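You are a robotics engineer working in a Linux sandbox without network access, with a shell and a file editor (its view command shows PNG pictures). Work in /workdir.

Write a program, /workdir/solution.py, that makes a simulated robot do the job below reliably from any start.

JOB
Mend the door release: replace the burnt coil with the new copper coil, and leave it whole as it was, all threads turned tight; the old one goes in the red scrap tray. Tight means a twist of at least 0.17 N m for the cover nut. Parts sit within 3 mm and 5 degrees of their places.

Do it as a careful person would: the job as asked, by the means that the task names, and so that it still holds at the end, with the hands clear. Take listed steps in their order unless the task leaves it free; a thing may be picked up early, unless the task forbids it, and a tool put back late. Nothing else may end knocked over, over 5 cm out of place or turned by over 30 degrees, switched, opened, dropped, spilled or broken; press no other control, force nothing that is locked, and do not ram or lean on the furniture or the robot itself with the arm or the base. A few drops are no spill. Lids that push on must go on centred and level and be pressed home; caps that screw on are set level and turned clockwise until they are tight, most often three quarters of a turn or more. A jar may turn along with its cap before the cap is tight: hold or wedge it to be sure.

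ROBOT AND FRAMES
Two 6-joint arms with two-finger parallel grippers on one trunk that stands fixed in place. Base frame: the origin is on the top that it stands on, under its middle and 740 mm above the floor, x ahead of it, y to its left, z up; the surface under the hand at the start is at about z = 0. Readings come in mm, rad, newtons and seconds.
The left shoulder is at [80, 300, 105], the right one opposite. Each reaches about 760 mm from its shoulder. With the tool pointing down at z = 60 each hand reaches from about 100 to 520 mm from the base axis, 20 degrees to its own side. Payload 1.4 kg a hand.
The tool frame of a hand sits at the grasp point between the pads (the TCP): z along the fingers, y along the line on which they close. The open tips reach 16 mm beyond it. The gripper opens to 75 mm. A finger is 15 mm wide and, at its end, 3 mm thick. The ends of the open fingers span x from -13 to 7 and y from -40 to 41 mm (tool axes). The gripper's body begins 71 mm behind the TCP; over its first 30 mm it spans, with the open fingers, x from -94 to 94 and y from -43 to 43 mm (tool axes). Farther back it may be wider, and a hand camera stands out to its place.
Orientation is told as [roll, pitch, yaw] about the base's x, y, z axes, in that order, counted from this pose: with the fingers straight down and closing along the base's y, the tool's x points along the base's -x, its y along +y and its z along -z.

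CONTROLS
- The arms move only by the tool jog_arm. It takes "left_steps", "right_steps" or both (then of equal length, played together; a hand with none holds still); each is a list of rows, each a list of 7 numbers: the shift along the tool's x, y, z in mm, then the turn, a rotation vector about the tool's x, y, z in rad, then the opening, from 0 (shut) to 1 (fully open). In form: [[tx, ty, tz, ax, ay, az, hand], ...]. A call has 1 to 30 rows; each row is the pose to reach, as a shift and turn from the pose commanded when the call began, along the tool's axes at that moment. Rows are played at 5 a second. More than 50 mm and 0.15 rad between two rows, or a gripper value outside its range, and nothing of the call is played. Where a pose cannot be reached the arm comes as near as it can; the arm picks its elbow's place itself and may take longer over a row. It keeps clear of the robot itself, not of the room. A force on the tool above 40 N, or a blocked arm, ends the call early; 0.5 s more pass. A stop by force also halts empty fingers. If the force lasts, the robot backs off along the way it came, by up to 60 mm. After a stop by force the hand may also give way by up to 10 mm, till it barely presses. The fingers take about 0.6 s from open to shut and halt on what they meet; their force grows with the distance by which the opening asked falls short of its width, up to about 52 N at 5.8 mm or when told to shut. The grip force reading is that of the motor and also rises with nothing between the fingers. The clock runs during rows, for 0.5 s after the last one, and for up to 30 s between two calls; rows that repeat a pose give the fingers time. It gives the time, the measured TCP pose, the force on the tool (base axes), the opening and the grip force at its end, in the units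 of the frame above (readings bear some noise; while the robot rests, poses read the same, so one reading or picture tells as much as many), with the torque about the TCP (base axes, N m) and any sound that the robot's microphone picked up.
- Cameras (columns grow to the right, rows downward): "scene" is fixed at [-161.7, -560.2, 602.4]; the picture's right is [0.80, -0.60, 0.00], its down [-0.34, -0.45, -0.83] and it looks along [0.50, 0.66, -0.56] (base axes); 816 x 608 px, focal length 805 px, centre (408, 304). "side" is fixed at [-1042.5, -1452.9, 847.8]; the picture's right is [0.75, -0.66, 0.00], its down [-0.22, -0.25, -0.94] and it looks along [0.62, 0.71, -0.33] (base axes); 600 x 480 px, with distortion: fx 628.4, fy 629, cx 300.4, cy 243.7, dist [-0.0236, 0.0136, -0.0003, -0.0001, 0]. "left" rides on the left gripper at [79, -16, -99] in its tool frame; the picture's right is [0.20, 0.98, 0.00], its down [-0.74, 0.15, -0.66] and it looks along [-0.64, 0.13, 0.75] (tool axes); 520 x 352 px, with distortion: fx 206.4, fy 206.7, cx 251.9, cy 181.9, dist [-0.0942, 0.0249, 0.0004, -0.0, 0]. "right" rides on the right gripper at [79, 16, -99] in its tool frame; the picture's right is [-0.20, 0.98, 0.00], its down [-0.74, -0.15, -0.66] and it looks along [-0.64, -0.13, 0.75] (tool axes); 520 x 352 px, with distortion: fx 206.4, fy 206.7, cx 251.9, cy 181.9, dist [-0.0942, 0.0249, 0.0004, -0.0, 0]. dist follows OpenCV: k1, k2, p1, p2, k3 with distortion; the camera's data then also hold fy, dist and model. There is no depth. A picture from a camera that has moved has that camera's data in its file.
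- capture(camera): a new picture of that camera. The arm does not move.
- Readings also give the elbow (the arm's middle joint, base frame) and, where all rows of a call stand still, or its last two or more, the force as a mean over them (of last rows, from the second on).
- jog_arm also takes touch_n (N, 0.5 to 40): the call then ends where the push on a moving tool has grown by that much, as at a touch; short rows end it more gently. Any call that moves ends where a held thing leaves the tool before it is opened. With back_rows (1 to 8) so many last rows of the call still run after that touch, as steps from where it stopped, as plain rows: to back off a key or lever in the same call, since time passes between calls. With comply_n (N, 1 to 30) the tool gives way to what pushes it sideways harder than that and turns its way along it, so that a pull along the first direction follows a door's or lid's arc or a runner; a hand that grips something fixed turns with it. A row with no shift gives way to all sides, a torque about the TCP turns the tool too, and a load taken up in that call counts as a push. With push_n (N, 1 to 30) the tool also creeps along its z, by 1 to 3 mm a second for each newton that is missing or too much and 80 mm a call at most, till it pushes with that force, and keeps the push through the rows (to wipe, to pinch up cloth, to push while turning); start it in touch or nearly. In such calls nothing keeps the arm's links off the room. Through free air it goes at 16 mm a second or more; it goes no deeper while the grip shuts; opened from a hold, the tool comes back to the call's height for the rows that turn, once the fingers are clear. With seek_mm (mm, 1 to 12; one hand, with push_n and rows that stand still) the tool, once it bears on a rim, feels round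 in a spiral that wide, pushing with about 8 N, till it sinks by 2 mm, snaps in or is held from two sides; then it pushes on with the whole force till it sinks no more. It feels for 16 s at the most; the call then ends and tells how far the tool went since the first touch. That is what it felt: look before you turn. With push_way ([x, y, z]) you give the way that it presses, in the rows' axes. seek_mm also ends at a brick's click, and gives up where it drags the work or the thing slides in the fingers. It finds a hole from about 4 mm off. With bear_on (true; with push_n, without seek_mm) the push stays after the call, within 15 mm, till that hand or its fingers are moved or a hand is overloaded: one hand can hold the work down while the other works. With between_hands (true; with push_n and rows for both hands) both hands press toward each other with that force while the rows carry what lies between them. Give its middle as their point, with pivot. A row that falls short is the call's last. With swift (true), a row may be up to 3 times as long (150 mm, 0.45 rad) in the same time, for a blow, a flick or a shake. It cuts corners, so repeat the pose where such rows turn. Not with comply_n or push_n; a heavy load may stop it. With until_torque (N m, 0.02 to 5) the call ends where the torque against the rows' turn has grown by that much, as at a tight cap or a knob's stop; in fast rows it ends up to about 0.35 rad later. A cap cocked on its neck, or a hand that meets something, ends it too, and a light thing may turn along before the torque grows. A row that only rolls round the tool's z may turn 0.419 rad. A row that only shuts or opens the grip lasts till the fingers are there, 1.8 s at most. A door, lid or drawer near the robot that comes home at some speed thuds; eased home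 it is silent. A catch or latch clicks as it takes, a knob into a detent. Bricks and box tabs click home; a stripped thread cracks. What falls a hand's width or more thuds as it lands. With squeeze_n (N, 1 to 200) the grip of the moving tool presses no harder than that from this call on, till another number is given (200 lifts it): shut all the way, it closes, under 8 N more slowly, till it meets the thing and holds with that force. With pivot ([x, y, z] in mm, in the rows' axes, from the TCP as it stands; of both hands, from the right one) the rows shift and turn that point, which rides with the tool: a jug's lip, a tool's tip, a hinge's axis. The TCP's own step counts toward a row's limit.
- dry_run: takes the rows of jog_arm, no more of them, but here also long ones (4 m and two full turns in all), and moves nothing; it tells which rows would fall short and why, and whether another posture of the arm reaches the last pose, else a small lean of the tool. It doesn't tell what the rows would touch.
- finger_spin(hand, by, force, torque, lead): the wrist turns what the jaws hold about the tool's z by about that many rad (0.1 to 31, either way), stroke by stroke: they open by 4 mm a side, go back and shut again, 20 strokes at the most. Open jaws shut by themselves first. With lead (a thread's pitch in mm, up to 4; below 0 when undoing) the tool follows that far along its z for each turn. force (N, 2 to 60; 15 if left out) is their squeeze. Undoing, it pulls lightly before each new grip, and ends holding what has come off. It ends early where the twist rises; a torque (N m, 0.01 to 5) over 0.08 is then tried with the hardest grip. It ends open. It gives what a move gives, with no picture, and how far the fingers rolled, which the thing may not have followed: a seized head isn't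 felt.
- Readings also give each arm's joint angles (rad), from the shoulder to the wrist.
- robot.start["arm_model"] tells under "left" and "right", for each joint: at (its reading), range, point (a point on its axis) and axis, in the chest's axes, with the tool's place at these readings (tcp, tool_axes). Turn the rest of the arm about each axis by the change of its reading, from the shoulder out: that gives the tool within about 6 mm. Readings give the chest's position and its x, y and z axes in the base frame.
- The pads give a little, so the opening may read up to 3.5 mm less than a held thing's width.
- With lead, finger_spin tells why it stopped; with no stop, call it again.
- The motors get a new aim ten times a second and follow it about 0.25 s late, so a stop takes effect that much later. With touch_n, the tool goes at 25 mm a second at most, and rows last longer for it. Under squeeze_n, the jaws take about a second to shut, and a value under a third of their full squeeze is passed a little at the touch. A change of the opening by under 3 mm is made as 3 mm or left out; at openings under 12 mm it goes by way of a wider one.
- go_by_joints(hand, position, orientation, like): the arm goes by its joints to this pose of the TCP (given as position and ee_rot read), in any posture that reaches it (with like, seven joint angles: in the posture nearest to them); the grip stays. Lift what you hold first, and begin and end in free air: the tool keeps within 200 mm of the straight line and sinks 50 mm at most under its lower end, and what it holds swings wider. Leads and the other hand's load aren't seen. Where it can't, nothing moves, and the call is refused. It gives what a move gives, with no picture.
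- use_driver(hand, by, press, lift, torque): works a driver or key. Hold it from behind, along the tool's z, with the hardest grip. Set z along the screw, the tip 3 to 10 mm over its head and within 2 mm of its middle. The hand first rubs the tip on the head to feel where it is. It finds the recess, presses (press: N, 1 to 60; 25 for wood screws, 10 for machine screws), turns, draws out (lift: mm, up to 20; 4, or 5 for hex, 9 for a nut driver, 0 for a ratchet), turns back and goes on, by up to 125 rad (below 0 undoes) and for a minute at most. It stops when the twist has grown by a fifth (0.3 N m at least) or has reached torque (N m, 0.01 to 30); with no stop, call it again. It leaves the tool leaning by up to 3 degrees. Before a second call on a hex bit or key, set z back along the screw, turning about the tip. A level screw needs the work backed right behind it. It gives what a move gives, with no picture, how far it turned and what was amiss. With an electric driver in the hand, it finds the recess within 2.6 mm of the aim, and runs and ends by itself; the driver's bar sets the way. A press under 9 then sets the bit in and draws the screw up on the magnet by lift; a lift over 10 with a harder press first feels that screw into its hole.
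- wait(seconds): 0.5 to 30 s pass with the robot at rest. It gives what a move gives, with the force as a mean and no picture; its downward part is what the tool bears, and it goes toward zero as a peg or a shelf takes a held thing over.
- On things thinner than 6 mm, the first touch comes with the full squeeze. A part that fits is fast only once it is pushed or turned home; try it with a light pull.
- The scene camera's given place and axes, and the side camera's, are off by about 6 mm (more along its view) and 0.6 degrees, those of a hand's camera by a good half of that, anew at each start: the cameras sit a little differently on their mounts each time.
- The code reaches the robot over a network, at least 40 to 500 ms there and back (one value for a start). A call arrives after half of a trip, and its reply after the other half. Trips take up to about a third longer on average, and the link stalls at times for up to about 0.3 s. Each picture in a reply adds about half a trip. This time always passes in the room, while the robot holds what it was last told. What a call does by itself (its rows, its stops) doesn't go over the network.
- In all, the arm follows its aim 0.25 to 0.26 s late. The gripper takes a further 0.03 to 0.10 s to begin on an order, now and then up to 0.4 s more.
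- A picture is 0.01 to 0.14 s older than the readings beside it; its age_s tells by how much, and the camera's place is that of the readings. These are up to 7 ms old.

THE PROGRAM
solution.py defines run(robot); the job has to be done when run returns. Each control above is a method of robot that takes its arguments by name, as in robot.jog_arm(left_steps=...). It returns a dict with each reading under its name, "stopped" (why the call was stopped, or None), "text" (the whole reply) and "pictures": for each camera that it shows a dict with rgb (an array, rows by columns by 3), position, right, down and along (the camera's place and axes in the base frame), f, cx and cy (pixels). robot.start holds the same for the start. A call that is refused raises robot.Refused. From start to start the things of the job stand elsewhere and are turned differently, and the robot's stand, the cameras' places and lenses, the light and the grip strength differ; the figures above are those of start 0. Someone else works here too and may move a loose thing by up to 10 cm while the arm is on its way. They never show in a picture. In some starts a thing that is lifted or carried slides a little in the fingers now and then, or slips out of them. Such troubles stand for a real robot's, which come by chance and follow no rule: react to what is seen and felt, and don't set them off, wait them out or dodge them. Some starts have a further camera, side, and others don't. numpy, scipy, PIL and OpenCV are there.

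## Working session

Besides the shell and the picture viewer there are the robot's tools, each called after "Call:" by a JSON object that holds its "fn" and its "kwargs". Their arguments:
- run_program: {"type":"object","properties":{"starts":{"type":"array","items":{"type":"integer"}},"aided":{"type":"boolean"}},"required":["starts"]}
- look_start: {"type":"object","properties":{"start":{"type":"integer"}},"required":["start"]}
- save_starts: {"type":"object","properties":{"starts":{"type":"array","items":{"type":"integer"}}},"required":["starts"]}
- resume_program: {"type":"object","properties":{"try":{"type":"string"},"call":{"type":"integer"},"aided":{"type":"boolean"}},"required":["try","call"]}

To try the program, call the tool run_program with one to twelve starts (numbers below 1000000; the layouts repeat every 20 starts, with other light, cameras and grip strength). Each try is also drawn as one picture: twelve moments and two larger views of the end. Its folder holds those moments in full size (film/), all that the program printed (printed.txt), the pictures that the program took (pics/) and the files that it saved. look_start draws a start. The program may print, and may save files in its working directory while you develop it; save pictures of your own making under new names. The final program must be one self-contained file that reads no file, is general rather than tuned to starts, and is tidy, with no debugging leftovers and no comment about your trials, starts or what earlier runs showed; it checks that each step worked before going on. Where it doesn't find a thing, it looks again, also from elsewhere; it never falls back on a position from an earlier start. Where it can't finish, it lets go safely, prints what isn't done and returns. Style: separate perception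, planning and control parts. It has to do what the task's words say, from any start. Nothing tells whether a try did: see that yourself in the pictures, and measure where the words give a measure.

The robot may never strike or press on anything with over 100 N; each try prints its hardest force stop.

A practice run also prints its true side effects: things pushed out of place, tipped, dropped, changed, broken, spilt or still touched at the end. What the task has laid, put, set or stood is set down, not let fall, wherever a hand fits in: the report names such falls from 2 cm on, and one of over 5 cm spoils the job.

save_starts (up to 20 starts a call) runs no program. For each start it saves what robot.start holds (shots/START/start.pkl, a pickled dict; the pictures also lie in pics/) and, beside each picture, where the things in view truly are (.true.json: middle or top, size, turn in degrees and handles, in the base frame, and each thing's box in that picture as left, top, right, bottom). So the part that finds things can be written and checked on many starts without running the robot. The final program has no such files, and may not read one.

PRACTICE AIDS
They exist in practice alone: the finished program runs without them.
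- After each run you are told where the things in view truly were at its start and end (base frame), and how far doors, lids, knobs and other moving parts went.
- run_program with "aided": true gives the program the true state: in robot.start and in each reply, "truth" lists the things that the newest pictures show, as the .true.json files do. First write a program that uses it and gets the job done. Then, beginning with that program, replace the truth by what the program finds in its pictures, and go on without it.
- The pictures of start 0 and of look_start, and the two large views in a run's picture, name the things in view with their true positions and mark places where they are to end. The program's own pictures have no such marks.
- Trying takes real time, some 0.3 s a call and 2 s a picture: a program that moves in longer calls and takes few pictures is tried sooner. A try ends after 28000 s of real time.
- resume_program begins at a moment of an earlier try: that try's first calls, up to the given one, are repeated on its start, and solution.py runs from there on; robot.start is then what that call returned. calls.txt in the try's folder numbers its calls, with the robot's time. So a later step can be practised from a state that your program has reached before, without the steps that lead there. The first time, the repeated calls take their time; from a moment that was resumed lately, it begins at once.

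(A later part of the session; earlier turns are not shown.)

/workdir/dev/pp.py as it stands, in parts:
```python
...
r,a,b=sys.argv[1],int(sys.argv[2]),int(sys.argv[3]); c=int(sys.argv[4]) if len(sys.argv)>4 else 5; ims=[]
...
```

```bash
cd /workdir && cat src/6_job.py
```

```text
# ------------------------------------------------------------------------------------------------
# The job
# ------------------------------------------------------------------------------------------------

TIGHT_TORQUE = 0.23
HOVER = 8.0


class Job:
    """The steps of the repair. Each checks its result and can be taken up again after a setback."""

    def __init__(self, robot):
        self.robot, self.world = robot, World()
        self.arms = [Arm(robot, side) for side in ('left', 'right')]
        self.active = None
        self.turns = {nut: 0.0 for nut in self.world.nuts}

    def steps(self):
        world = self.world
        scrap = ('put the burnt coil in the scrap tray', self.scrap, world.burnt)
        return [*((f'find the release from the {arm.side}', self.survey, arm) for arm in self.arms),
                ('find the scrap tray', self.find_afresh, world.tray),
                ('find the new coil', self.find, world.coil),
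                *(('take a cover nut off', self.remove_nut, nut) for nut in world.nuts),
                *((f'take the {part.name} off', self.set_aside, part)
                  for part in (world.cover, world.bar)),
                scrap,
                *((f'fit the {part.name}', self.install, part)
                  for part in (world.coil, world.bar, world.cover)),
                *(('screw a cover nut on tight', self.fasten_nut, nut) for nut in world.nuts),
                ('see that the burnt coil is still in the tray', *scrap[1:])]

    def persist(self, step, subject, attempts=20):
        for attempt in range(attempts):
            try:
                if attempt:
                    self.recover()
                    self.tidy()
                return step(subject)
            except Setback as setback:
                print(f'Trying again: {setback}.')
        raise Unfinished('it went wrong too often')

    def recover(self):
        """Writes off a part that has left the hand, and lifts the hand clear."""
        arm = self.active
        if arm.has_dropped:
            arm.held.lose(arm.pose @ arm.held.pose)
            arm.held = None
        if not arm.held and arm.jaws == 0:
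            arm.let_go()
        self.travel(arm, arm.pose)

    def tidy(self):
        """Empties the hands, finds all that has gone astray and clears the release of it."""
        arm, lost = self.active, self.active.eye.misses > 1
        if lost:
            self.survey(arm)
        for part in self.world.held():
            self.park(part)
            part.lose(part.pose)
        if lost:
            self.survey(next(other for other in self.arms if other is not arm))
        for part in reversed(self.world.parts):
            if part.pose is not None:
                self.find(part)
        for part in self.world.parts:
            if in_the_way(part):
                self.set_aside(part)

    # Moving and looking

    def use(self, arm):
        for other in self.arms:
            if other is not arm and not other.resting:
                self.rest(other)
        self.active, arm.resting = arm, False

    def rest(self, arm):
        self.active = arm
        self.travel(arm, self.own_side(arm, 270, 330, 150), 75)
        arm.resting = True

    @staticmethod
    def own_side(arm, x, y, z):
        """A level pose given in the robot's frame, with y toward the arm's own side."""
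        return inverse(arm.eye.bench) @ level(x, y if arm.side == 'left' else -y, z)

    def travel(self, arm, goal, jaws=None):
        jaws = arm.jaws if jaws is None or arm.held else jaws
        if arm.eye.bench_found:
            route = plan_route(self.world, arm, goal, arm.opening if arm.held else jaws)
        else:
            route = between(arm, arm.pose, goal, 22)[1:]
        arm.follow(route, jaws)

    def look(self, arm, *wanted):
        """Takes a picture and updates the hand and the things in it. Returns it with their fits.

        A loose part that has moved, or a `wanted` one that is not to be seen, is a setback.
        """
        picture = arm.capture()
        layers = arm.eye.observe(picture, arm.q, arm.opening, self.world)
        if layers is None:
            raise Setback(f'the {arm.side} hand does not make out the bench')
        for part in self.world.standing():
            layer, before = layers[part], part.centre
            least = GOOD_FIT if part in wanted else POOR_FIT * (layer.sought > 20)
            if part.place == 'loose' and layer.found < least * (layer.sought - 5):
                if part in wanted:
                    part.refute()
                if tilt(part.pose) < 0.01 and part.pose[2, 3] < BOARD_TOP + 1:
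                    self.spot(arm, picture, part, before, 150)
                if part.place == 'unknown' or np.linalg.norm(part.centre - before) > 6:
                    raise Setback(f'the {part.name} is not where it was')
        return picture, layers

    def look_from(self, arm, frame, *wanted):
        self.use(arm)
        with arm.trying(frame):
            self.travel(arm, frame, 75)
        return self.look(arm, *wanted)[0]

    def survey(self, arm):
        self.use(arm)
        earlier = copy.copy(arm.eye)
        arm.eye.forget_bench()
        for x, y in ((265, 30), (230, 90), (290, -20)):
            self.travel(arm, self.own_side(arm, x, y, 165), 75)
            picture = arm.capture()
            if ((arm.held or arm.eye.calibrate(picture, arm.opening))
                    and arm.eye.find_bench(picture, arm.q, arm.opening, self.world)):
                break
        else:
            arm.eye = earlier
            raise Unfinished('the release is not to be seen')
        for part in (self.world.tray, self.world.coil):
            if part.place == 'unknown':
                self.spot(arm, picture, part, np.zeros(2), np.inf)
        nearer = arm.shoulder[:2] * max(0, 1 - 380 / np.linalg.norm(arm.shoulder[:2]))
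        for yaw in (-0.9, 0.9):
            self.look_from(arm, level(*nearer, 125, arm.azimuth(np.eye(4)) + yaw))

    def view(self, arm, picture, part):
        return arm.eye.view(picture, arm.q, arm.opening, self.world, part)

    def spot(self, arm, picture, part, around, reach):
        """Searches one picture for a part that stands on its foot."""
        sighting = locate_upright(self.view(arm, picture, part), part, search_places(around, reach))
        if sighting and sighting.sure:
            part.lay(part.same_way_round(sighting.pose), doubt=3)

    def find(self, part):
        """Looks from one place after another for a part whose whereabouts are unknown."""
        if part.place != 'unknown':
            return
        for spot in plan_lookouts(part):
            arm, frame = plan_view(self.arms, (*spot, 135))
            picture = self.look_from(arm, frame)
            if part.pose is None or part is self.world.tray:
                self.spot(arm, picture, part, spot, np.inf)
            else:
                self.seek_fallen(arm, self.view(arm, picture, part), part, spot)
            if part.place != 'unknown':
                return
        raise Unfinished(f'the {part.name} is nowhere to be seen')

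    def find_afresh(self, part):
        """Finds a part from right above, as a sighting from afar may show too little of it."""
        part.lose(part.pose)
        self.find(part)

    def seek_fallen(self, arm, far, part, spot):
        """Searches a view for a part that may lie in any way, and looks again from either side."""
        terrain, last = Terrain(self.world, arm, part), part.pose
        sighting = locate([far], part, search_places(spot, 150), terrain, [last, part.seat])
        if not sighting or sighting.quality < POOR_FIT or sighting.evidence < 10:
            return
        part.lay(sighting.pose, sighting.flat, doubt=4)
        views, centre, yaw = [far], part.centre, heading(arm.pose)
        try:
            for side in (-1, 1):
                arm, closer = plan_view(self.arms, centre + 50 * UP, yaw + side)
                views.insert(0, self.view(arm, self.look_from(arm, closer), part))
        finally:
            part.lose(last)
        sighting = locate(views, part, search_places(centre, 45), terrain, [sighting.pose])
        if sighting.sure:
            part.lay(part.same_way_round(sighting.pose), sighting.flat)

    def settle(self, arm, part, goal, points, tolerance):
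        """Approaches `goal()` till the pictures show the hand's `points` where they belong."""
        arm.anchor()
        for attempt in range(8):
            arm.approach(goal(), points().mean(0))
            self.look(arm, part)
            miss = transform(arm.pose, points()) - transform(goal(), points())
            if (np.linalg.norm(miss[:, :2], axis=1).max() < tolerance + 0.22 * attempt
                    and abs(miss[:, 2].mean()) < 2.2 + 0.2 * attempt):
                return
            if attempt and miss[:, 2].mean() > 8:
                break
        raise Setback(f'the {arm.side} hand does not settle at the {part.name}')

    # Taking and placing

    def pick(self, part, arm, grip, opening):
        has_room = crowding(self.world, arm, part, part.pose @ grip, opening) < HEMMED_IN
        if part.place == 'loose' and part.drags + 3 * has_room <= len(part.failed_grips):
            self.drag(part)
            raise Setback(f'the {part.name} had to be drawn clear')
        self.use(arm)
        try:
            self.travel(arm, part.pose @ grip, opening)
        except Setback:
            part.failed_grips.append((arm, part.pose @ grip))
            raise
        self.look(arm, part)
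        pads = np.array([[-20.0, 0, 0], [20.0, 0, 0]])
        part.failed_grips.append((arm, part.pose @ grip))
        self.settle(arm, part, lambda: part.pose @ grip, lambda: pads, 2.0)
        self.shut(arm, part)
        part.forget_failures()
        self.take_over(arm, part, inverse(arm.pose) @ part.pose)
        self.travel(arm, arm.pose)
        self.look(arm)

    def drag(self, part):
        """Presses the shut fingertips on a part and draws it to where they have more room."""
        arm, hand, way = plan_drag(self.world, self.arms, part)
        part.drags += 1
        self.use(arm)
        self.travel(arm, hand, 0)
        self.settle(arm, part, lambda: raised(hand, 4), lambda: np.zeros((1, 3)), 2.0)
        arm.press(10)
        part.lose(level(*DRAG * way) @ part.pose)
        arm.work([level(*way * run - 6 * UP) @ hand for run in spaced(0, DRAG + 4, 4)])
        arm.line(raised(arm.pose, 15))

    @staticmethod
    def shut(arm, part):
        arm.set_jaws(0, part.squeeze)
        arm.grasp = arm.opening
        if not -4 < arm.opening - part.width(inverse(part.pose) @ arm.pose) < 1.3:
            if part.place == 'loose':
                part.refute()
            raise Setback(f'the jaws do not have the {part.name} squarely')

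    @staticmethod
    def take_over(arm, part, frame):
        """Notes a part as held at about `frame`; the jaws have centred and squared it."""
        frame = part.squared(frame)
        part.believe('held', frame, in_axes(frame, variance(1.5, 0.4, 0.8, 0.012, 0.02, 0.012)),
                     in_axes(frame, variance(0.3, 0.05, 0.2, 0.002, 0.005, 0.002)), arm)
        arm.held = part

    def fetch(self, part, targets, arms=None):
        """Gets a part into a hand that can take it to one of `targets()`, setting it down on the way
        to right it or to change hands if need be. Returns that arm and the best target."""
        arms = arms or self.arms
        for _ in range(9):
            self.find(part)
            cost, *choice = plan_pick(self.world, arms, part, targets())
            if cost > MOST_STRAIN:
                _, *choice = plan_pick(self.world, self.arms, part)
            self.pick(part, *choice)
            arm = part.holder
            cost, target = min(((grip_strain(self.world, arm, part, target, inverse(part.pose)), target)
                                for target in targets()), key=lambda option: option[0])
            if arm in arms and cost < MOST_STRAIN and well_held(part):
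                return arm, target
            handing_over = well_held(part) and cost >= MOST_STRAIN
            self.park(part, [other for other in arms if other is not arm or not handing_over])
        raise Unfinished(f'neither hand can take the {part.name} to its place')

    def park(self, part, takers=()):
        arm = part.holder
        target = plan_parking(self.world, arm, part, takers)
        with arm.trying(target @ inverse(part.pose)):
            self.travel(arm, target @ inverse(part.pose))
            self.look(arm)
            arm.line(raised(target, HOVER) @ inverse(part.pose))
            self.put_down(arm, part, target)

    def put_down(self, arm, part, target):
        """Lowers a part that hovers over `target` till it touches, lets go and sees where it is.

        If the target is tilted, the part tips over on to its next face."""
        arm.press(HOVER + 5)
        self.look(arm)
        frame, flat = arm.pose @ part.pose, tilt(target) < 0.1
        part.lay(part.resting(frame, target[2, 3]) if flat else frame, flat)
        arm.let_go()
        self.travel(arm, arm.pose)
        if flat:
            self.look(arm, part)
        else:
            part.lose(part.pose)
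            self.find(part)

    def insert(self, arm, part, target):
        """Brings the held part over its seat and pushes till it has passed the studs' ends or the
        pocket's rim, feeling about if it does not."""
        reach = min(part.extent[0] / 2, STUD_Y) * (not part.is_round)
        keys = np.array([[-reach, 0, 0], [reach, 0, 0]]) + [0, 0, 38.0 * (part is self.world.cover)]
        self.travel(arm, raised(target, part.hover) @ inverse(part.pose))
        self.look(arm)
        for radius in (2.2, 3.0, 3.0, 4.0):
            if not well_held(part):
                raise Setback(f'the {part.name} has slid in the fingers')
            self.settle(arm, part, lambda: raised(target, part.hover) @ inverse(part.pose),
                        lambda: transform(part.pose, keys), 0.9)
            arm.press(self.height(arm, part) - part.catch + 7)
            self.look(arm)
            if self.height(arm, part) > part.catch - 2:
                arm.rub(raised(target, part.catch - 5) @ inverse(part.pose), radius)
                self.look(arm)
            if self.height(arm, part) < part.catch - 2:
                return
        raise Setback(f'the {part.name} does not go in')

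    @staticmethod
    def height(arm, part):
        """How far above its seat the held part is."""
        return (arm.pose @ part.pose)[2, 3] - part.seat[2, 3]

    # Steps

    def set_aside(self, part):
        if part.place == 'mounted' or in_the_way(part):
            self.pick(part, *plan_pick(self.world, self.arms, part)[1:])
            self.park(part)

    def scrap(self, part):
        tray = self.world.tray
        if self.world.in_tray(part):
            self.look_from(*plan_view(self.arms, tray.centre + [0, 0, 60]), tray, part)
        else:
            arm, target = self.fetch(part, lambda: [tray.pose @ level(z=TRAY_FLOOR, yaw=yaw)
                                                    for yaw in np.arange(4) * np.pi / 2])
            inside = inverse(tray.pose) @ target
            self.travel(arm, target @ inverse(part.pose))
            self.look(arm, tray)
            self.settle(arm, tray, lambda: raised(tray.pose @ inside, HOVER) @ inverse(part.pose),
                        lambda: part.centre[None], 4.0)
            self.put_down(arm, part, tray.pose @ inside)
        if not self.world.in_tray(part):
            raise Setback('the burnt coil is not in the tray')

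    def install(self, part):
        """Fits a part. If it keeps failing to seat, the one beneath it is first fitted afresh."""
        if part.beneath and part.misfits > 1:
            part.misfits = 0
            part.beneath.lose(part.beneath.pose)
            self.tidy()
        if part.beneath and part.beneath.place != 'mounted':
            self.install(part.beneath)
        arm, target = self.fetch(part, lambda: [part.seat @ level(yaw=turn) for turn in part.turns])
        self.insert(arm, part, target)
        for extra in (5, 10, 16):
            arm.press(self.height(arm, part) + extra)
            self.look(arm)
            if self.height(arm, part) < 2:
                break
        least = SURE_FIT if self.height(arm, part) < 3 else 0.7
        part.mount()
        arm.let_go()
        self.travel(arm, arm.pose)
        if self.look(arm)[1][part].quality < least:
            part.lose(part.pose)
            part.misfits += 1
            raise Setback(f'the {part.name} is not down on its seat')

    # Nuts

    def grip_nut(self, arm, nut, yaw):
        """Turns the open hand back round a nut on its stud, centres it there and shuts it."""
        def goal():
            return level(*nut.pose[:3, 3] + [0, 0, nut.grip], yaw)

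        if np.linalg.norm(arm.pose[:3, 3] - goal()[:3, 3]) > 10:
            self.travel(arm, goal(), nut.extent[1] + JAW_ROOM)
        else:
            arm.line(goal())
        self.look(arm)
        if (np.abs(arm.pose[:3, 3] - goal()[:3, 3]) > 2.5).any():
            self.settle(arm, nut, goal, lambda: np.zeros((1, 3)), 2.5)
        self.shut(arm, nut)

    def turn_nut(self, arm, nut, angle, step=0.12, sink=0.0, **options):
        """Turns the gripped nut, anticlockwise if positive. Returns whether a torque stopped it."""
        start, count = arm.pose, int(abs(angle) / step) + 1
        stopped = arm.work([level(*nut.pose[:2, 3], start[2, 3] - sink + PITCH * turn / (2 * np.pi),
                                  heading(start) + turn)
                            for turn in np.linspace(0, angle, count + 1)[1:]], **options)
        turned = (angle + wrap(heading(arm.pose) - heading(start) - angle)) / (2 * np.pi)
        self.turns[nut] += turned
        nut.pose = raised(nut.pose, PITCH * turned)
        return stopped

    @staticmethod
    def comes_away(arm):
        """Pulls lightly on the gripped nut. Returns whether it is off its thread."""
        start = arm.pose
        arm.work([raised(start, 4.5), raised(start, 9)])
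        return arm.pose[2, 3] - start[2, 3] > 5

    def remove_nut(self, nut):
        if nut.place != 'mounted':
            return
        arm, low, high = plan_turning(self.arms, nut)
        self.use(arm)
        while self.turns[nut] < 14:
            self.grip_nut(arm, nut, low)
            in_hand = level(z=(inverse(arm.pose) @ nut.pose)[2, 3])
            self.turn_nut(arm, nut, high - low)
            if self.turns[nut] > 4 and self.comes_away(arm):
                self.take_over(arm, nut, in_hand)
                self.park(nut)
                return
            arm.let_go()
        raise Unfinished('a cover nut does not come off')

    def start_nut(self, arm, nut, low):
        """Sets a nut on its stud and turns it till its thread holds."""
        arm, target = self.fetch(nut, lambda: [nut.seat @ level(yaw=turn) for turn in nut.turns], [arm])
        self.insert(arm, nut, target)
        in_hand, before = nut.pose, self.turns[nut]
        nut.mount(self.height(arm, nut))
        arm.held = None
        self.turn_nut(arm, nut, -((heading(arm.pose) - low) % (2 * np.pi)), sink=4)
        if self.comes_away(arm):
            self.turns[nut] = before
            self.take_over(arm, nut, in_hand)
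            raise Setback('the nut has not caught its thread')
        arm.let_go()

    def fasten_nut(self, nut):
        arm, low, high = plan_turning(self.arms, nut)
        if nut.place != 'mounted':
            self.start_nut(arm, nut, low)
        self.use(arm)
        stops = 0
        while stops < 2:
            if self.turns[nut] < -4:
                raise Unfinished('a cover nut does not get tight')
            free_run = 2 * np.pi * (self.turns[nut] - 0.8)
            span = min(high - low, max(free_run, 1.3))
            self.grip_nut(arm, nut, high)
            stopped = self.turn_nut(arm, nut, -span, 0.12 if free_run > 1.3 else 0.05,
                                    until_torque=TIGHT_TORQUE)
            arm.let_go()
            stops = stops + 1 if stopped else 0
        self.travel(arm, arm.pose)
        self.look(arm)
        if nut.pose[2, 3] > nut.seat[2, 3] + 3 and self.turns[nut] > 2:
            self.remove_nut(nut)
            raise Setback('a cover nut has jammed above the cover')

    def withdraw(self):
        """Sets down what a hand still holds and takes both hands away."""
        for arm in self.arms:
            for _ in range(3):
                try:
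                    if not arm.resting:
                        self.active = arm
                        self.recover()
                        if arm.held:
                            self.park(arm.held)
                        self.rest(arm)
                except (Setback, Unfinished, self.robot.Refused) as trouble:
                    print(f'While withdrawing: {trouble}.')


def run(robot):
    job = Job(robot)
    steps = job.steps()
    for number, (name, step, subject) in enumerate(steps):
        try:
            job.persist(step, subject)
        except (Unfinished, robot.Refused) as trouble:
            print(f'Stopped: {trouble}. Not done: ' + '; '.join(left[0] for left in steps[number:]))
            break
        print(f'Done: {name}.')
    job.withdraw()
```

```bash
cd /workdir && cat dev/pp.py; cat dev/sink.py | head -80; head -284 runs/042_start425/calls.txt | awk '{printf "%s:%s:%s ", $1,$2,substr($4,1,3)}'
```

```text
# pp.py RUN from to [cols] : contact sheet of the program's pictures
import sys,glob,cv2,os,numpy as np
r,a,b=sys.argv[1],int(sys.argv[2]),int(sys.argv[3]); c=int(sys.argv[4]) if len(sys.argv)>4 else 5; ims=[]
for f in sorted(glob.glob('/workdir/runs/%s/pics/*.png'%r)):
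    n=os.path.basename(f)
    if a<=int(n.split('_')[0])<=b and ('left' in n or 'right' in n):
        im=cv2.resize(cv2.imread(f),(390,264),interpolation=cv2.INTER_AREA); cv2.putText(im,n[:-4],(5,20),0,.6,(0,255,255),2); ims.append(im)
while len(ims)%c: ims.append(ims[0]*0)
cv2.imwrite('/workdir/dev/a.png',np.vstack([np.hstack(ims[i:i+c]) for i in range(0,len(ims),c)])); print(len(ims))
import sys,time; sys.path.insert(0,'/workdir/dev')
import wrap,numpy as np
from wrap import core,S
from core import level
def cycles(job,robot):
    nut=job.world.nuts[0]; arm=job.active; rng=np.random.default_rng(int(abs(sum(robot.start['left_position']))*1000))
    spots=[(2,103),(0,114),(-80,30),(84,30)]
    yaw=min((-np.pi/2,np.pi/2),key=lambda y:core.strain(arm,level(0,100,28,y))+core.strain(arm,level(0,0,78,y)))
    spots=[s for s in spots if core.strain(arm,level(*s,28,yaw))<4]
    first=rng.integers(len(spots)); t0=time.time(); print('spots',spots,'yaw',yaw,arm.side)
    def truth():
        t=[t for t in S.truth if t['name']=='cover nut']; t=min(t,key=lambda t:t['centre'][2]); return (np.array(t['centre'])-S.origin).astype(int).tolist(),t['yaw']
    for k in range(400):
        if time.time()-t0>2400: break
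        spot=np.array(spots[(first+k//14)%len(spots)])+rng.uniform(-1.5,1.5,2)
        here=nut.pose[:2,3]
        job.travel(arm,level(*here,27.5,yaw-0.07),40); job.look(arm); c,y=truth(); print('POSE',k,c,y,flush=True)
        if c[2]<14: print('SUNK',k,c,y); break
        here=nut.pose[:2,3]
        arm.line(level(*here,27,yaw-0.07)); arm.set_jaws(0,28)
        if not 19<arm.opening<25: print('bad grip',arm.opening); break
        h=100 if np.linalg.norm(spot-here)>20 else 32
        arm.follow([level(*here,z,yaw) for z in np.linspace(30,h,1+int(h>40)*4)]+[level(*(here+(spot-here)*s),h,yaw) for s in np.linspace(0,1,2+int(h>40)*6)]+[level(*spot,z,yaw+0.09) for z in np.linspace(h,26,2+int(h>40)*5)])
        arm.set_jaws(36); nut.lay(level(*spot,8),doubt=3)
        path=[level(*spot,z,yaw) for z in (50,75,100)]+[level(*spot*s,100,yaw) for s in (.66,.33,0)]+[level(0,0,z,yaw) for z in (88,81,76,72,70,70,76,84,95)]
        arm.follow(path)
def run(robot): wrap.run(robot,upto=5,after=cycles)
1:2.5:jog 2:6.3:jog 3:6.5:cap 4:39.4:jog 5:39.5:cap 6:44.6:jog 7:44.7:cap 8:49.6:jog 9:53.4:jog 10:53.5:cap 11:75.6:jog 12:75.7:cap 13:80.6:jog 14:80.7:cap 15:85.5:jog 16:85.6:cap 17:98.4:jog 18:104.1:jog 19:105.5:jog 20:105.6:cap 21:106.8:go_ 22:109.2:jog 23:109.2:cap 24:111.9:jog 25:112.0:cap 26:114.1:jog 27:118.9:jog 28:122.6:jog 29:124.2:jog 30:129.1:jog 31:132.5:jog 32:132.6:cap 33:134.5:jog 34:139.3:jog 35:143.1:jog 36:144.7:jog 37:149.5:jog 38:152.9:jog 39:153.0:cap 40:155.3:jog 41:160.1:jog 42:163.7:jog 43:165.3:jog 44:170.1:jog 45:173.6:jog 46:173.6:cap 47:175.5:jog 48:180.3:jog 49:183.9:jog 50:185.7:jog 51:190.5:jog 52:193.9:jog 53:194.0:cap 54:195.8:jog 55:200.7:jog 56:204.3:jog 57:205.9:jog 58:210.7:jog 59:214.1:jog 60:214.2:cap 61:216.1:jog 62:220.9:jog 63:224.6:jog 64:226.2:jog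 65:231.0:jog 66:234.4:jog 67:234.5:cap 68:236.4:jog 69:241.2:jog 70:244.8:jog 71:246.2:jog 72:247.9:jog 73:252.7:jog 74:256.1:jog 75:256.2:cap 76:258.1:jog 77:263.0:jog 78:266.6:jog 79:268.0:jog 80:269.6:jog 81:274.5:jog 82:277.9:jog 83:278.0:cap 84:279.9:jog 85:284.7:jog 86:288.3:jog 87:289.7:jog 88:291.3:jog 89:296.1:jog 90:299.6:jog 91:299.7:cap 92:301.5:jog 93:306.4:jog 94:310.0:jog 95:311.4:jog 96:314.3:jog 97:314.4:cap 98:316.4:jog 99:318.4:jog 100:318.6:cap 101:320.4:jog 102:322.6:jog 103:322.7:cap 104:328.4:jog 105:331.8:jog 106:331.9:cap 107:333.0:go_ 108:335.2:jog 109:335.3:cap 110:338.1:jog 111:338.1:cap 112:340.0:jog 113:344.9:jog 114:348.5:jog 115:350.1:jog 116:354.9:jog 117:358.3:jog 118:358.4:cap 119:359.4:go_ 120:361.9:jog 121:362.0:cap 122:363.9:jog 123:368.7:jog 124:372.3:jog 125:373.9:jog 126:378.7:jog 127:382.1:jog 128:382.2:cap 129:383.3:go_ 130:385.7:jog 131:385.8:cap 132:387.7:jog 133:392.5:jog 134:396.1:jog 135:397.8:jog 136:402.6:jog 137:406.0:jog 138:406.1:cap 139:407.2:go_ 140:409.6:jog 141:409.7:cap 142:411.6:jog 143:416.4:jog 144:420.0:jog 145:421.6:jog 146:426.4:jog 147:429.8:jog 148:429.9:cap 149:431.8:jog 150:436.8:jog 151:440.4:jog 152:442.0:jog 153:446.8:jog 154:450.2:jog 155:450.3:cap 156:452.2:jog 157:457.0:jog 158:460.6:jog 159:462.2:jog 160:467.0:jog 161:470.4:jog 162:470.5:cap 163:472.4:jog 164:477.3:jog 165:480.9:jog 166:482.3:jog 167:483.9:jog 168:488.7:jog 169:492.1:jog 170:492.2:cap 171:494.1:jog 172:498.9:jog 173:502.6:jog 174:504.0:jog 175:505.6:jog 176:510.4:jog 177:513.8:jog 178:513.9:cap 179:515.8:jog 180:520.8:jog 181:524.4:jog 182:525.8:jog 183:527.4:jog 184:532.2:jog 185:535.6:jog 186:535.7:cap 187:537.8:jog 188:542.7:jog 189:546.3:jog 190:547.7:jog 191:550.5:jog 192:550.6:cap 193:552.5:jog 194:554.5:jog 195:554.5:cap 196:556.4:jog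 197:558.6:jog 198:558.7:cap 199:565.1:jog 200:566.3:jog 201:566.4:cap 202:567.5:go_ 203:570.1:jog 204:570.2:cap 205:573.0:jog 206:573.0:cap 207:575.5:jog 208:578.5:jog 209:578.6:cap 210:582.0:jog 211:582.1:cap 212:583.7:jog 213:585.7:jog 214:585.8:cap 215:588.0:jog 216:590.6:jog 217:590.7:cap 218:594.1:jog 219:594.2:cap 220:595.3:go_ 221:597.5:jog 222:597.6:cap 223:600.2:jog 224:600.3:cap 225:603.0:jog 226:605.4:jog 227:605.5:cap 228:608.5:jog 229:608.6:cap 230:610.3:jog 231:612.3:jog 232:612.4:cap 233:614.2:jog 234:616.2:jog 235:616.3:cap 236:621.8:jog 237:627.1:jog 238:627.2:cap 239:628.3:go_ 240:630.7:jog 241:630.8:cap 242:633.4:jog 243:633.5:cap 244:636.1:jog 245:636.2:cap 246:638.8:jog 247:641.9:jog 248:641.9:cap 249:646.7:jog 250:646.8:cap 251:647.8:go_ 252:650.0:jog 253:650.1:cap 254:652.3:jog 255:652.4:cap 256:654.2:jog 257:656.6:jog 258:656.7:cap 259:660.2:jog 260:664.6:jog 261:664.7:cap 262:665.8:go_ 263:668.4:jog 264:668.5:cap 265:671.2:jog 266:671.2:cap 267:673.9:jog 268:674.0:cap 269:676.6:jog 270:676.7:cap 271:679.3:jog 272:679.4:cap 273:682.0:jog 274:684.0:jog 275:684.1:cap 276:686.9:jog 277:687.0:cap 278:688.5:jog 279:690.5:jog 280:690.5:cap 281:692.5:jog 282:694.9:jog 283:695.0:cap 284:699.6:jog 
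```

```bash
cd /workdir && cat src/4_planning.py
```

```text
# ------------------------------------------------------------------------------------------------
# Planning
# ------------------------------------------------------------------------------------------------

JAW_ROOM, TIGHT_JAW_ROOM = 21.0, 10.0
MOST_STRAIN, HEMMED_IN, DRAG = 5.0, 9.0, 30.0
WORK_ZONE = (level(y=-30), np.array([36.0, 94.0]))
LOOKOUTS = ((-30, 220), (70, 220), (-30, 0), (70, 0), (-30, -220), (70, -220))
LEAFLET_FOOT, LEAFLET_SLOPE = BOARD_X[1] + 10, 2.0
ROBOT_FEET = ((0, 0, 50), (60, 300, 45), (60, -300, 45))
# The camera and the fingers' root in the hand frame, and how near each may come to the arm's base.
HAND_BULK, BASE_ROOM = ((-95, 0, 65), (20, 0, 40)), (102, 160)


class Chain:
    """The kinematics of one arm, from the robot's frame to the hand frame."""

    MARGIN, LEAST_ELBOW = 0.03, 0.55

    def __init__(self, model, chest):
        self.joints = [i for i, (low, high) in enumerate(model['range']) if high > low]
        self.home, limits, points, axes = (np.array(model[key], float)[self.joints]
                                           for key in ('at', 'range', 'point', 'axis'))
        self.low, self.high = limits[:, 0] + self.MARGIN, limits[:, 1] - self.MARGIN
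        self.low[2] = self.LEAST_ELBOW
        self.points, self.axes = points + chest, axes / np.linalg.norm(axes, axis=1)[:, None]
        self.end = pose(np.add(model['tcp'], chest),
                        nearest_rotation(np.transpose(model['tool_axes']) * TOOL_SIGNS))

    def forward(self, q):
        """The hand's pose and its Jacobian."""
        turned, shifted, axes, points = np.eye(3), np.zeros(3), [], []
        for axis, point, angle in zip(self.axes, self.points, q - self.home):
            axes.append(turned @ axis)
            points.append(turned @ point + shifted)
            turned = turned @ rotation(axis * angle)
            shifted = points[-1] - turned @ point
        hand = pose(shifted, turned) @ self.end
        return hand, np.vstack([np.cross(axes, hand[:3, 3] - points).T, np.transpose(axes)])

    def azimuth(self, position):
        return np.arctan2(position[1] - self.points[0, 1], position[0] - self.points[0, 0])

    def limits(self, offset):
        """The range of readings within which joints that are off by `offset` stay free."""
        return self.low - np.minimum(offset, 0), self.high - np.maximum(offset, 0)

    def solve(self, goal, q=None, offset=0.0, slack=0.0):
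        """Joint readings for a pose. At a joint's end the hand keeps its position and leans."""
        if q is None:
            q, azimuth = self.home.copy(), self.azimuth(goal[:3, 3])
            q[0], q[5] = self.axes[0, 2] * azimuth, self.axes[5, 2] * wrap(heading(goal) - azimuth)
        low, high = self.limits(offset) + np.array([[-slack], [slack]])
        scale = np.repeat([1.0, 10.0], 3)
        q = np.clip(q, low, high)
        for _ in range(30):
            hand, jacobian = self.forward(q + offset)
            error = scale * np.r_[goal[:3, 3] - hand[:3, 3],
                                  rotation_vector(goal[:3, :3] @ hand[:3, :3].T)]
            free = np.ones(6, bool)
            while True:
                step = np.linalg.lstsq(jacobian * scale[:, None] * free, error, 1e-9)[0]
                blocked = free & (((q >= high) & (step > 0)) | ((q <= low) & (step < 0)))
                if not blocked.any():
                    break
                free &= ~blocked
            size = np.abs(step).max()
            q = np.clip(q + step * min(1, 0.3 / (size + 1e-12)), low, high)
            if size < 1e-4:
                break
        return q


def envelope(opening, held=None):
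    """Points on the underside of a hand and of the part that it holds, in the hand frame."""
    points = [np.c_[grid(spaced(-110, 94, 25), spaced(-50, 50, 25)), np.full(50, 71.0)]]
    for height in spaced(0, 80, 8):
        xs, outer = spaced(-7, 6 + 1.15 * height, 9), opening / 2 + 3 + 0.3 * height
        section = grid(xs, (-outer, -opening / 2, opening / 2, outer))
        points.append(np.c_[section, np.full(len(section), height - 16)])
    if held is not None:
        points.append(transform(held.pose, held.outline))
    return np.vstack(points)


class Terrain:
    """The heights of all that a hand has to keep above."""

    def __init__(self, world, arm, *besides):
        shapes = [(np.eye(4), [solid.corners for solid in world.bench])]
        for part in world.standing(*besides) + world.astray(*besides):
            into = inverse(level(*part.pose[:2, 3], 0, heading(part.pose)))
            shapes.append((into, [transform(into @ part.pose, solid.corners) for solid in part.solids]))
        self.blocks = [(into, np.array([corners.min(0) for corners in bodies]),
                        np.array([corners.max(0) for corners in bodies])) for into, bodies in shapes]
        feet = np.array(ROBOT_FEET, float)
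        self.blocks.append((arm.eye.bench, feet - feet[:, 2:],
                            np.c_[feet[:, :2] + feet[:, 2:], np.full(len(feet), 130)]))

    def tops(self, points, aside):
        """For each point, the height of every block that comes within `aside` of it, else -inf."""
        columns = []
        for into, low, high in self.blocks:
            local = transform(into, points)[:, None, :2]
            over = ((local > low[:, :2] - aside) & (local < high[:, :2] + aside)).all(2)
            columns.append(np.where(over, high[:, 2], -np.inf))
        return np.hstack(columns)

    def perches(self, places):
        """The places above these at which something could lie on top of something else."""
        return [[*place[:2], height] for place, tops in zip(places, self.tops(places, 25))
                for height in np.unique(12 * np.round((tops - 8) / 12) + 8)
                if BOARD_TOP < height < STUD_TOP]

    def intrusion(self, points, aside, above):
        """How far the points have to rise to keep these gaps to everything."""
        leaflet = (points[:, 0] + aside - LEAFLET_FOOT) * LEAFLET_SLOPE
        return (np.maximum(self.tops(points, aside).max(1) + above, leaflet) - points[:, 2]).max()


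def between(arm, start, goal, step):
    """Hand poses on a straight line, turning the way round that the wrist can."""
    ends = []
    for frame in (start, goal):
        yaw = heading(frame)
        lean = rotation_vector(rotation([0, 0, -yaw]) @ frame[:3, :3])
        ends.append(np.r_[frame[:3, 3], lean, wrap(yaw - arm.azimuth(frame))])
    change = ends[1] - ends[0]
    count = int(max(np.linalg.norm(change[:3]) / step, np.linalg.norm(change[3:]) / 0.125,
                    abs(wrap(heading(goal) - heading(start))) / 0.125)) + 1
    frames = []
    for values in np.linspace(*ends, count + 1):
        yaw = arm.azimuth(level(*values[:3])) + values[6]
        frames.append(pose(values[:3], rotation([0, 0, yaw]) @ rotation(values[3:6])))
    return frames


def plan_route(world, arm, goal, opening):
    """Poses that draw the hand clear and take it, no higher than needed, to just short of `goal`.

    They leave room for the jaws at all widths from their present one to `opening`.
    """
    terrain, widths = Terrain(world, arm), spaced(*sorted((arm.opening, opening)), 30)
    points = np.vstack([envelope(width, arm.held) for width in widths])

    def shortfall(frame):
        return max(0, terrain.intrusion(transform(frame, points), 13, 14))

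    start, goal = (arm.backed(frame, min(shortfall(frame), 45)) for frame in (arm.pose, goal))
    frames = between(arm, start, goal, 22)
    heights = np.array([frame[2, 3] for frame in frames])
    needed = heights + [shortfall(frame) for frame in frames]
    apart = np.abs(np.subtract.outer(*[np.arange(len(frames))] * 2))
    floor = (needed - 18 * np.maximum(apart - 1, 0)).max(1)
    floor[[0, -1]] = np.maximum(needed[[0, -1]], floor[[0, -1]] - 12)
    frames = [raised(frame, height) for frame, height in zip(frames, floor - heights)]
    return between(arm, arm.pose, start, 10)[1:] + between(arm, start, frames[0], 10)[1:] + frames


def strain(arm, frame):
    """How awkward a pose is for an arm: about the degrees and mm by which it falls short."""
    q = arm.solve(frame)
    error = untwist(inverse(frame) @ arm.eye.hand(q))
    low, high = arm.chain.limits(arm.eye.offset)
    near_end = np.maximum(0, 1 - np.minimum(q - low, high - q) / [0.1, 0.1, 0.3, 0.15, 0.1, 0.1])
    to_base = transform(arm.chain.forward(q)[0], HAND_BULK) - arm.chain.points[0]
    cramped = max(0, *(BASE_ROOM - np.linalg.norm(to_base, axis=1)))
    return (np.linalg.norm(error[:3]) + np.degrees(np.linalg.norm(error[3:]))
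            + near_end @ [1, 1, 3, 0.5, 1, 4] + 0.1 * abs(q[5]) + cramped / 4)


def grips(part):
    """The hand poses, in its own frame, in which a part has to be held to be fitted."""
    return [level(z=part.grip, yaw=yaw)
            for yaw in np.arange(0, 2 * np.pi - 0.01, np.pi / (6 if part.is_round else 1))]


def rescue_grips(part, frame):
    """The hand poses, in its own frame, in which a part can be taken up however it lies."""
    up = frame[2, :3]
    if part.is_round:
        angles = np.arctan2(up[1], up[0]) + np.arange(6) * np.pi / 6
        axes = np.c_[np.cos(angles), np.sin(angles), np.zeros(6)]
    else:
        axes = np.eye(3)[part.extent < 60]
    frames = []
    for y, share in itertools.product([*axes, *-axes], (0, -0.5, 0.5, -1, 1)):
        if abs(y @ up) < 0.72:
            z = rotation(share * part.lean * y) @ (up - (y @ up) * y) / np.sqrt(1 - (y @ up) ** 2)
            frames.append(pose(part.middle + 13 * z, np.c_[np.cross(y, z), y, z]))
    return frames


def righting(part, held):
    """How to lean a hand that holds a part at this pose, to leave it as near upright as it can stay.

    Returns the lean, and a cost for what is then left to do and for how far the part tips.
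    """
    options = []
    for face in part.faces(held[2, :3]):
        turn = aligning(held[:3, :3] @ face, UP)
        needed = np.linalg.norm(turn) + 1e-9
        lean = min(needed, part.lean + 0.28 * abs(turn[0]) / needed)
        scant = rotation(turn * max(lean - 0.2, 0) / needed) @ held[:3, :3]
        if np.allclose(part.falls_to(scant[2]), face, atol=0.1):
            options.append((pose(np.zeros(3), rotation(turn * lean / needed)),
                            8 * np.arccos(face[2]) + 4 * (needed - lean)))
    return min(options, key=lambda option: option[1])


def grip_choices(part, frame):
    """The grips on a part that lies at `frame`, each with a cost if it cannot be fitted from it."""
    choices = [(grip, 0.0) for grip in grips(part) if tilt(frame) < 0.6]
    if part.place != 'mounted':
        choices += [(grip, MOST_STRAIN + 1 + tilt(grip) + tilt(frame @ grip)
                     + righting(part, inverse(grip))[1]) for grip in rescue_grips(part, frame)]
    return sorted(choices, key=lambda choice: choice[1])


def well_held(part):
    return (tilt(part.pose) < 0.07 and abs(part.pose[1, 1]) > 0.9 and abs(part.pose[0, 3]) < 7
            and abs(part.pose[2, 3] + part.grip) < 5)


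def overlaps(points, frame, half):
    return (np.abs(transform(inverse(frame), points)[:, :2]) < half).all(1).any()


def in_the_way(part):
    """Whether a part lies on the release or hard by it."""
    return (part.place == 'loose' and part.seat is not None
            and overlaps(transform(part.pose, part.outline), WORK_ZONE[0], WORK_ZONE[1] + 15))


def crowding(world, arm, part, hand, opening):
    """A cost for the fingers' lack of room at a part; over HEMMED_IN, they would meet something."""
    terrain, points = Terrain(world, arm, part), transform(hand, envelope(opening))
    intrusions = np.array([terrain.intrusion(points, aside, 1.0) for aside in (10, 4, 0, -3)])
    return np.clip(intrusions / 3, 0, 1) @ [1, 2, 12, 20]


def grip_strain(world, arm, part, frame, grip, room=JAW_ROOM):
    """The strain of holding a part that lies at `frame`, more if the fingers lack room."""
    hand = frame @ grip
    cost = strain(arm, hand)
    if (part.seat is not None and np.linalg.norm(frame[:3, 3] - part.seat[:3, 3]) < 8
            and tilt(hand) < 0.2):
        return cost + 0.3 * strain(arm, raised(hand, part.hover + 10))
    return cost + crowding(world, arm, part, hand, min(part.width(grip) + room, 75))


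def plan_pick(world, arms, part, targets=()):
    """The best (strain, arm, grip, opening) for taking a part, on to one of `targets` if given."""
    best = (np.inf,)
    for (grip, extra), arm, room in itertools.product(grip_choices(part, part.pose), arms,
                                                      (JAW_ROOM, TIGHT_JAW_ROOM)):
        cost = extra + 0.4 * arm.resting + 3.5 * (room < JAW_ROOM)
        if cost < best[0]:
            cost += grip_strain(world, arm, part, part.pose, grip, room)
            cost += 3 * sum(np.allclose(hand[:3, :3], (part.pose @ grip)[:3, :3], atol=0.3)
                            for other, hand in part.failed_grips if other is arm)
            if targets and not extra:
                kept = level(z=part.grip) if part.is_round else grip
                cost += min(grip_strain(world, arm, part, target, kept) for target in targets)
            if cost < best[0]:
                best = cost, arm, grip, min(part.width(grip) + room, 75)
    return best


def retaking_strain(world, takers, part, frame):
    """By how much the best grip on a part that lies at `frame` is worse than it could be."""
    choices, best = grip_choices(part, frame), np.inf
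    for (grip, extra), arm in itertools.product(choices, takers):
        if extra < best:
            best = min(best, extra + grip_strain(world, arm, part, frame, grip))
    return best - choices[0][1]


def plan_parking(world, arm, part, takers=()):
    """A free place on the board near the hand for the held part, which `takers` can reach too."""
    here, grip = transform(arm.pose, part.centre)[:2], inverse(part.pose)
    lying = level(yaw=heading(arm.pose)) @ righting(part, part.pose)[0] @ part.pose
    lying = part.lowered(level(*-transform(lying, part.middle)) @ lying, BOARD_TOP)
    fallen = part.resting(lying, BOARD_TOP)
    board = np.transpose([BOARD_X, BOARD_Y]) + [[8], [-8]]
    others = [(level(*other.centre, heading(other.pose)),
               (other.extent[:2] if tilt(other.pose) < 0.3 else other.extent.max()) / 2
               + 26 * (other is world.coil) + 70 * (other.place == 'unknown'))
              for other in world.standing() + world.astray() if other.place != 'mounted']
    squaring = wrap(np.arange(4) * np.pi / 2 - np.arctan2(lying[1, 0], lying[0, 0]))
    turns = np.r_[np.arange(-3, 5) * np.pi / 4, squaring[np.abs(np.sin(4 * squaring)) > 0.2]]
    choices = [(np.linalg.norm(spot - here) / 120 + abs(turn) + 6 * (gap < 22), spot, turn, gap)
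               for spot in grid(spaced(*BOARD_X, 12), spaced(*BOARD_Y, 12))
               for turn in turns for gap in (22, 8)]
    best, tried = (np.inf, None), set()
    for cost, spot, turn, gap in sorted(choices, key=lambda choice: choice[0]):
        if cost > best[0]:
            break
        placing, cell = level(*spot, 0, turn), (turn, *spot // (24 + 48 * (len(tried) > 300)))
        points = transform(placing @ lying, part.outline)
        if (cell in tried or ((points[:, :2] < board[0]) | (points[:, :2] > board[1])).any()
                or overlaps(points, WORK_ZONE[0], WORK_ZONE[1] + (22, 30))
                or any(overlaps(points, zone, half + gap) for zone, half in others)):
            continue
        tried.add(cell)
        cost += grip_strain(world, arm, part, placing @ lying, grip)
        cost += 6 * arm.balks(placing @ lying @ grip)
        if takers and cost < best[0]:
            cost += retaking_strain(world, takers, part, placing @ fallen)
        best = min(best, (cost, placing @ lying), key=lambda option: option[0])
    if best[1] is None:
        raise Unfinished(f'there is no room to put the {part.name} down')
    return best[1]


def plan_drag(world, arms, part):
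    """An arm, its pose with the shut fingertips on top of a part, and the way to draw that clear."""
    terrain, points = Terrain(world, arms[0], part), transform(part.pose, part.outline)

    def hindrance(way):
        end = part.centre + DRAG * way
        off_board = not (BOARD_X[0] < end[0] < BOARD_X[1] and BOARD_Y[0] < end[1] < BOARD_Y[1])
        blocked = sum((terrain.tops(points + run * way, aside).max(1) > points[:, 2] + 1).mean()
                      for run in np.linspace(10, DRAG, 3) for aside in (0, 8, 16))
        return blocked + off_board + np.linalg.norm(end[:2] - [-60, part.centre[1]]) / 1000

    way = min((rotation([0, 0, yaw])[:, 0] for yaw in np.arange(12) * np.pi / 6), key=hindrance)
    top = part.centre + UP * (part.extent / 2 / (np.abs(part.pose[2, :3]) + 1e-9)).min()
    options = [(arm, level(*top - UP * FINGER[0, 0], yaw))
               for arm in arms for yaw in np.arange(12) * np.pi / 6]
    arm, hand = min(options, key=lambda option: strain(*option) + crowding(world, option[0], part,
                                                                           option[1], 0))
    return arm, hand, way


def plan_turning(arms, nut):
    """The arm that can turn a nut farthest in one stroke, with the stroke's lowest and highest yaw."""
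    options = []
    for arm in arms:
        position = nut.seat[:3, 3] + [0, 0, nut.grip + 6]
        yaws = arm.azimuth(level(*position)) + np.arange(-2.1, 2.11, 0.05)
        costs = np.array([strain(arm, level(*position, yaw)) for yaw in yaws])
        low = high = costs.argmin()
        limit = costs.min() + 1.5
        while low > 0 and costs[low - 1] < limit:
            low -= 1
        while high < len(yaws) - 1 and costs[high + 1] < limit:
            high += 1
        cost = costs[low:high + 1].mean() - (yaws[high] - yaws[low]) + 0.2 * arm.resting
        options.append((cost, arm, yaws[low], yaws[high]))
    return min(options, key=lambda option: option[0])[1:]


def plan_lookouts(part):
    """The spots above which to look for a part, nearest to where it was last seen first."""
    if part.pose is None:
        return np.array(LOOKOUTS, float)
    last = part.centre[:2]
    return [last, *sorted(np.array(LOOKOUTS, float), key=lambda spot: np.linalg.norm(spot - last))]


def plan_view(arms, point, yaw=0.0):
    """An arm and a hand pose at `point`, near this `yaw`, from which its camera looks down."""
    options = [(arm, level(*point, yaw + 0.7 * turn)) for arm in arms for turn in range(-3, 4)]

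    def cost(arm, frame):
        return (strain(arm, frame) + 6 * arm.balks(frame) + 3 * abs(wrap(heading(frame) - yaw))
                + 0.03 * np.linalg.norm(arm.shoulder[:2] - point[:2]))

    return min(options, key=lambda option: cost(*option))


def search_places(around, reach):
    """A grid of places near a spot, on the board and on the mat."""
    spots = grid(np.arange(BOARD_X[0] - 62, BOARD_X[1] + 30, 42),
                 np.arange(BOARD_Y[0] - 20, BOARD_Y[1] + 60, 42))
    spots = spots[np.linalg.norm(spots - around[:2], axis=1) < reach]
    on_board = ((spots > (BOARD_X[0], BOARD_Y[0])) & (spots < (BOARD_X[1], BOARD_Y[1]))).all(1)
    return np.c_[spots, np.where(on_board, BOARD_TOP, 0.0)]
```

```bash
cd /workdir && python3 - <<'E'
import cv2,numpy as np
ims=[cv2.imread(f'runs/042_start425/film/{n}.png') for n in ('07_396s','08_499s','09_687s','10_847s')]
print(ims[0].shape)
cv2.imwrite('dev/b.png',np.vstack([np.hstack(ims[:2]),np.hstack(ims[2:])]))
E
python3 dev/pp.py 042_start425 190 300 6
```

```text
(400, 640, 3)
36
```

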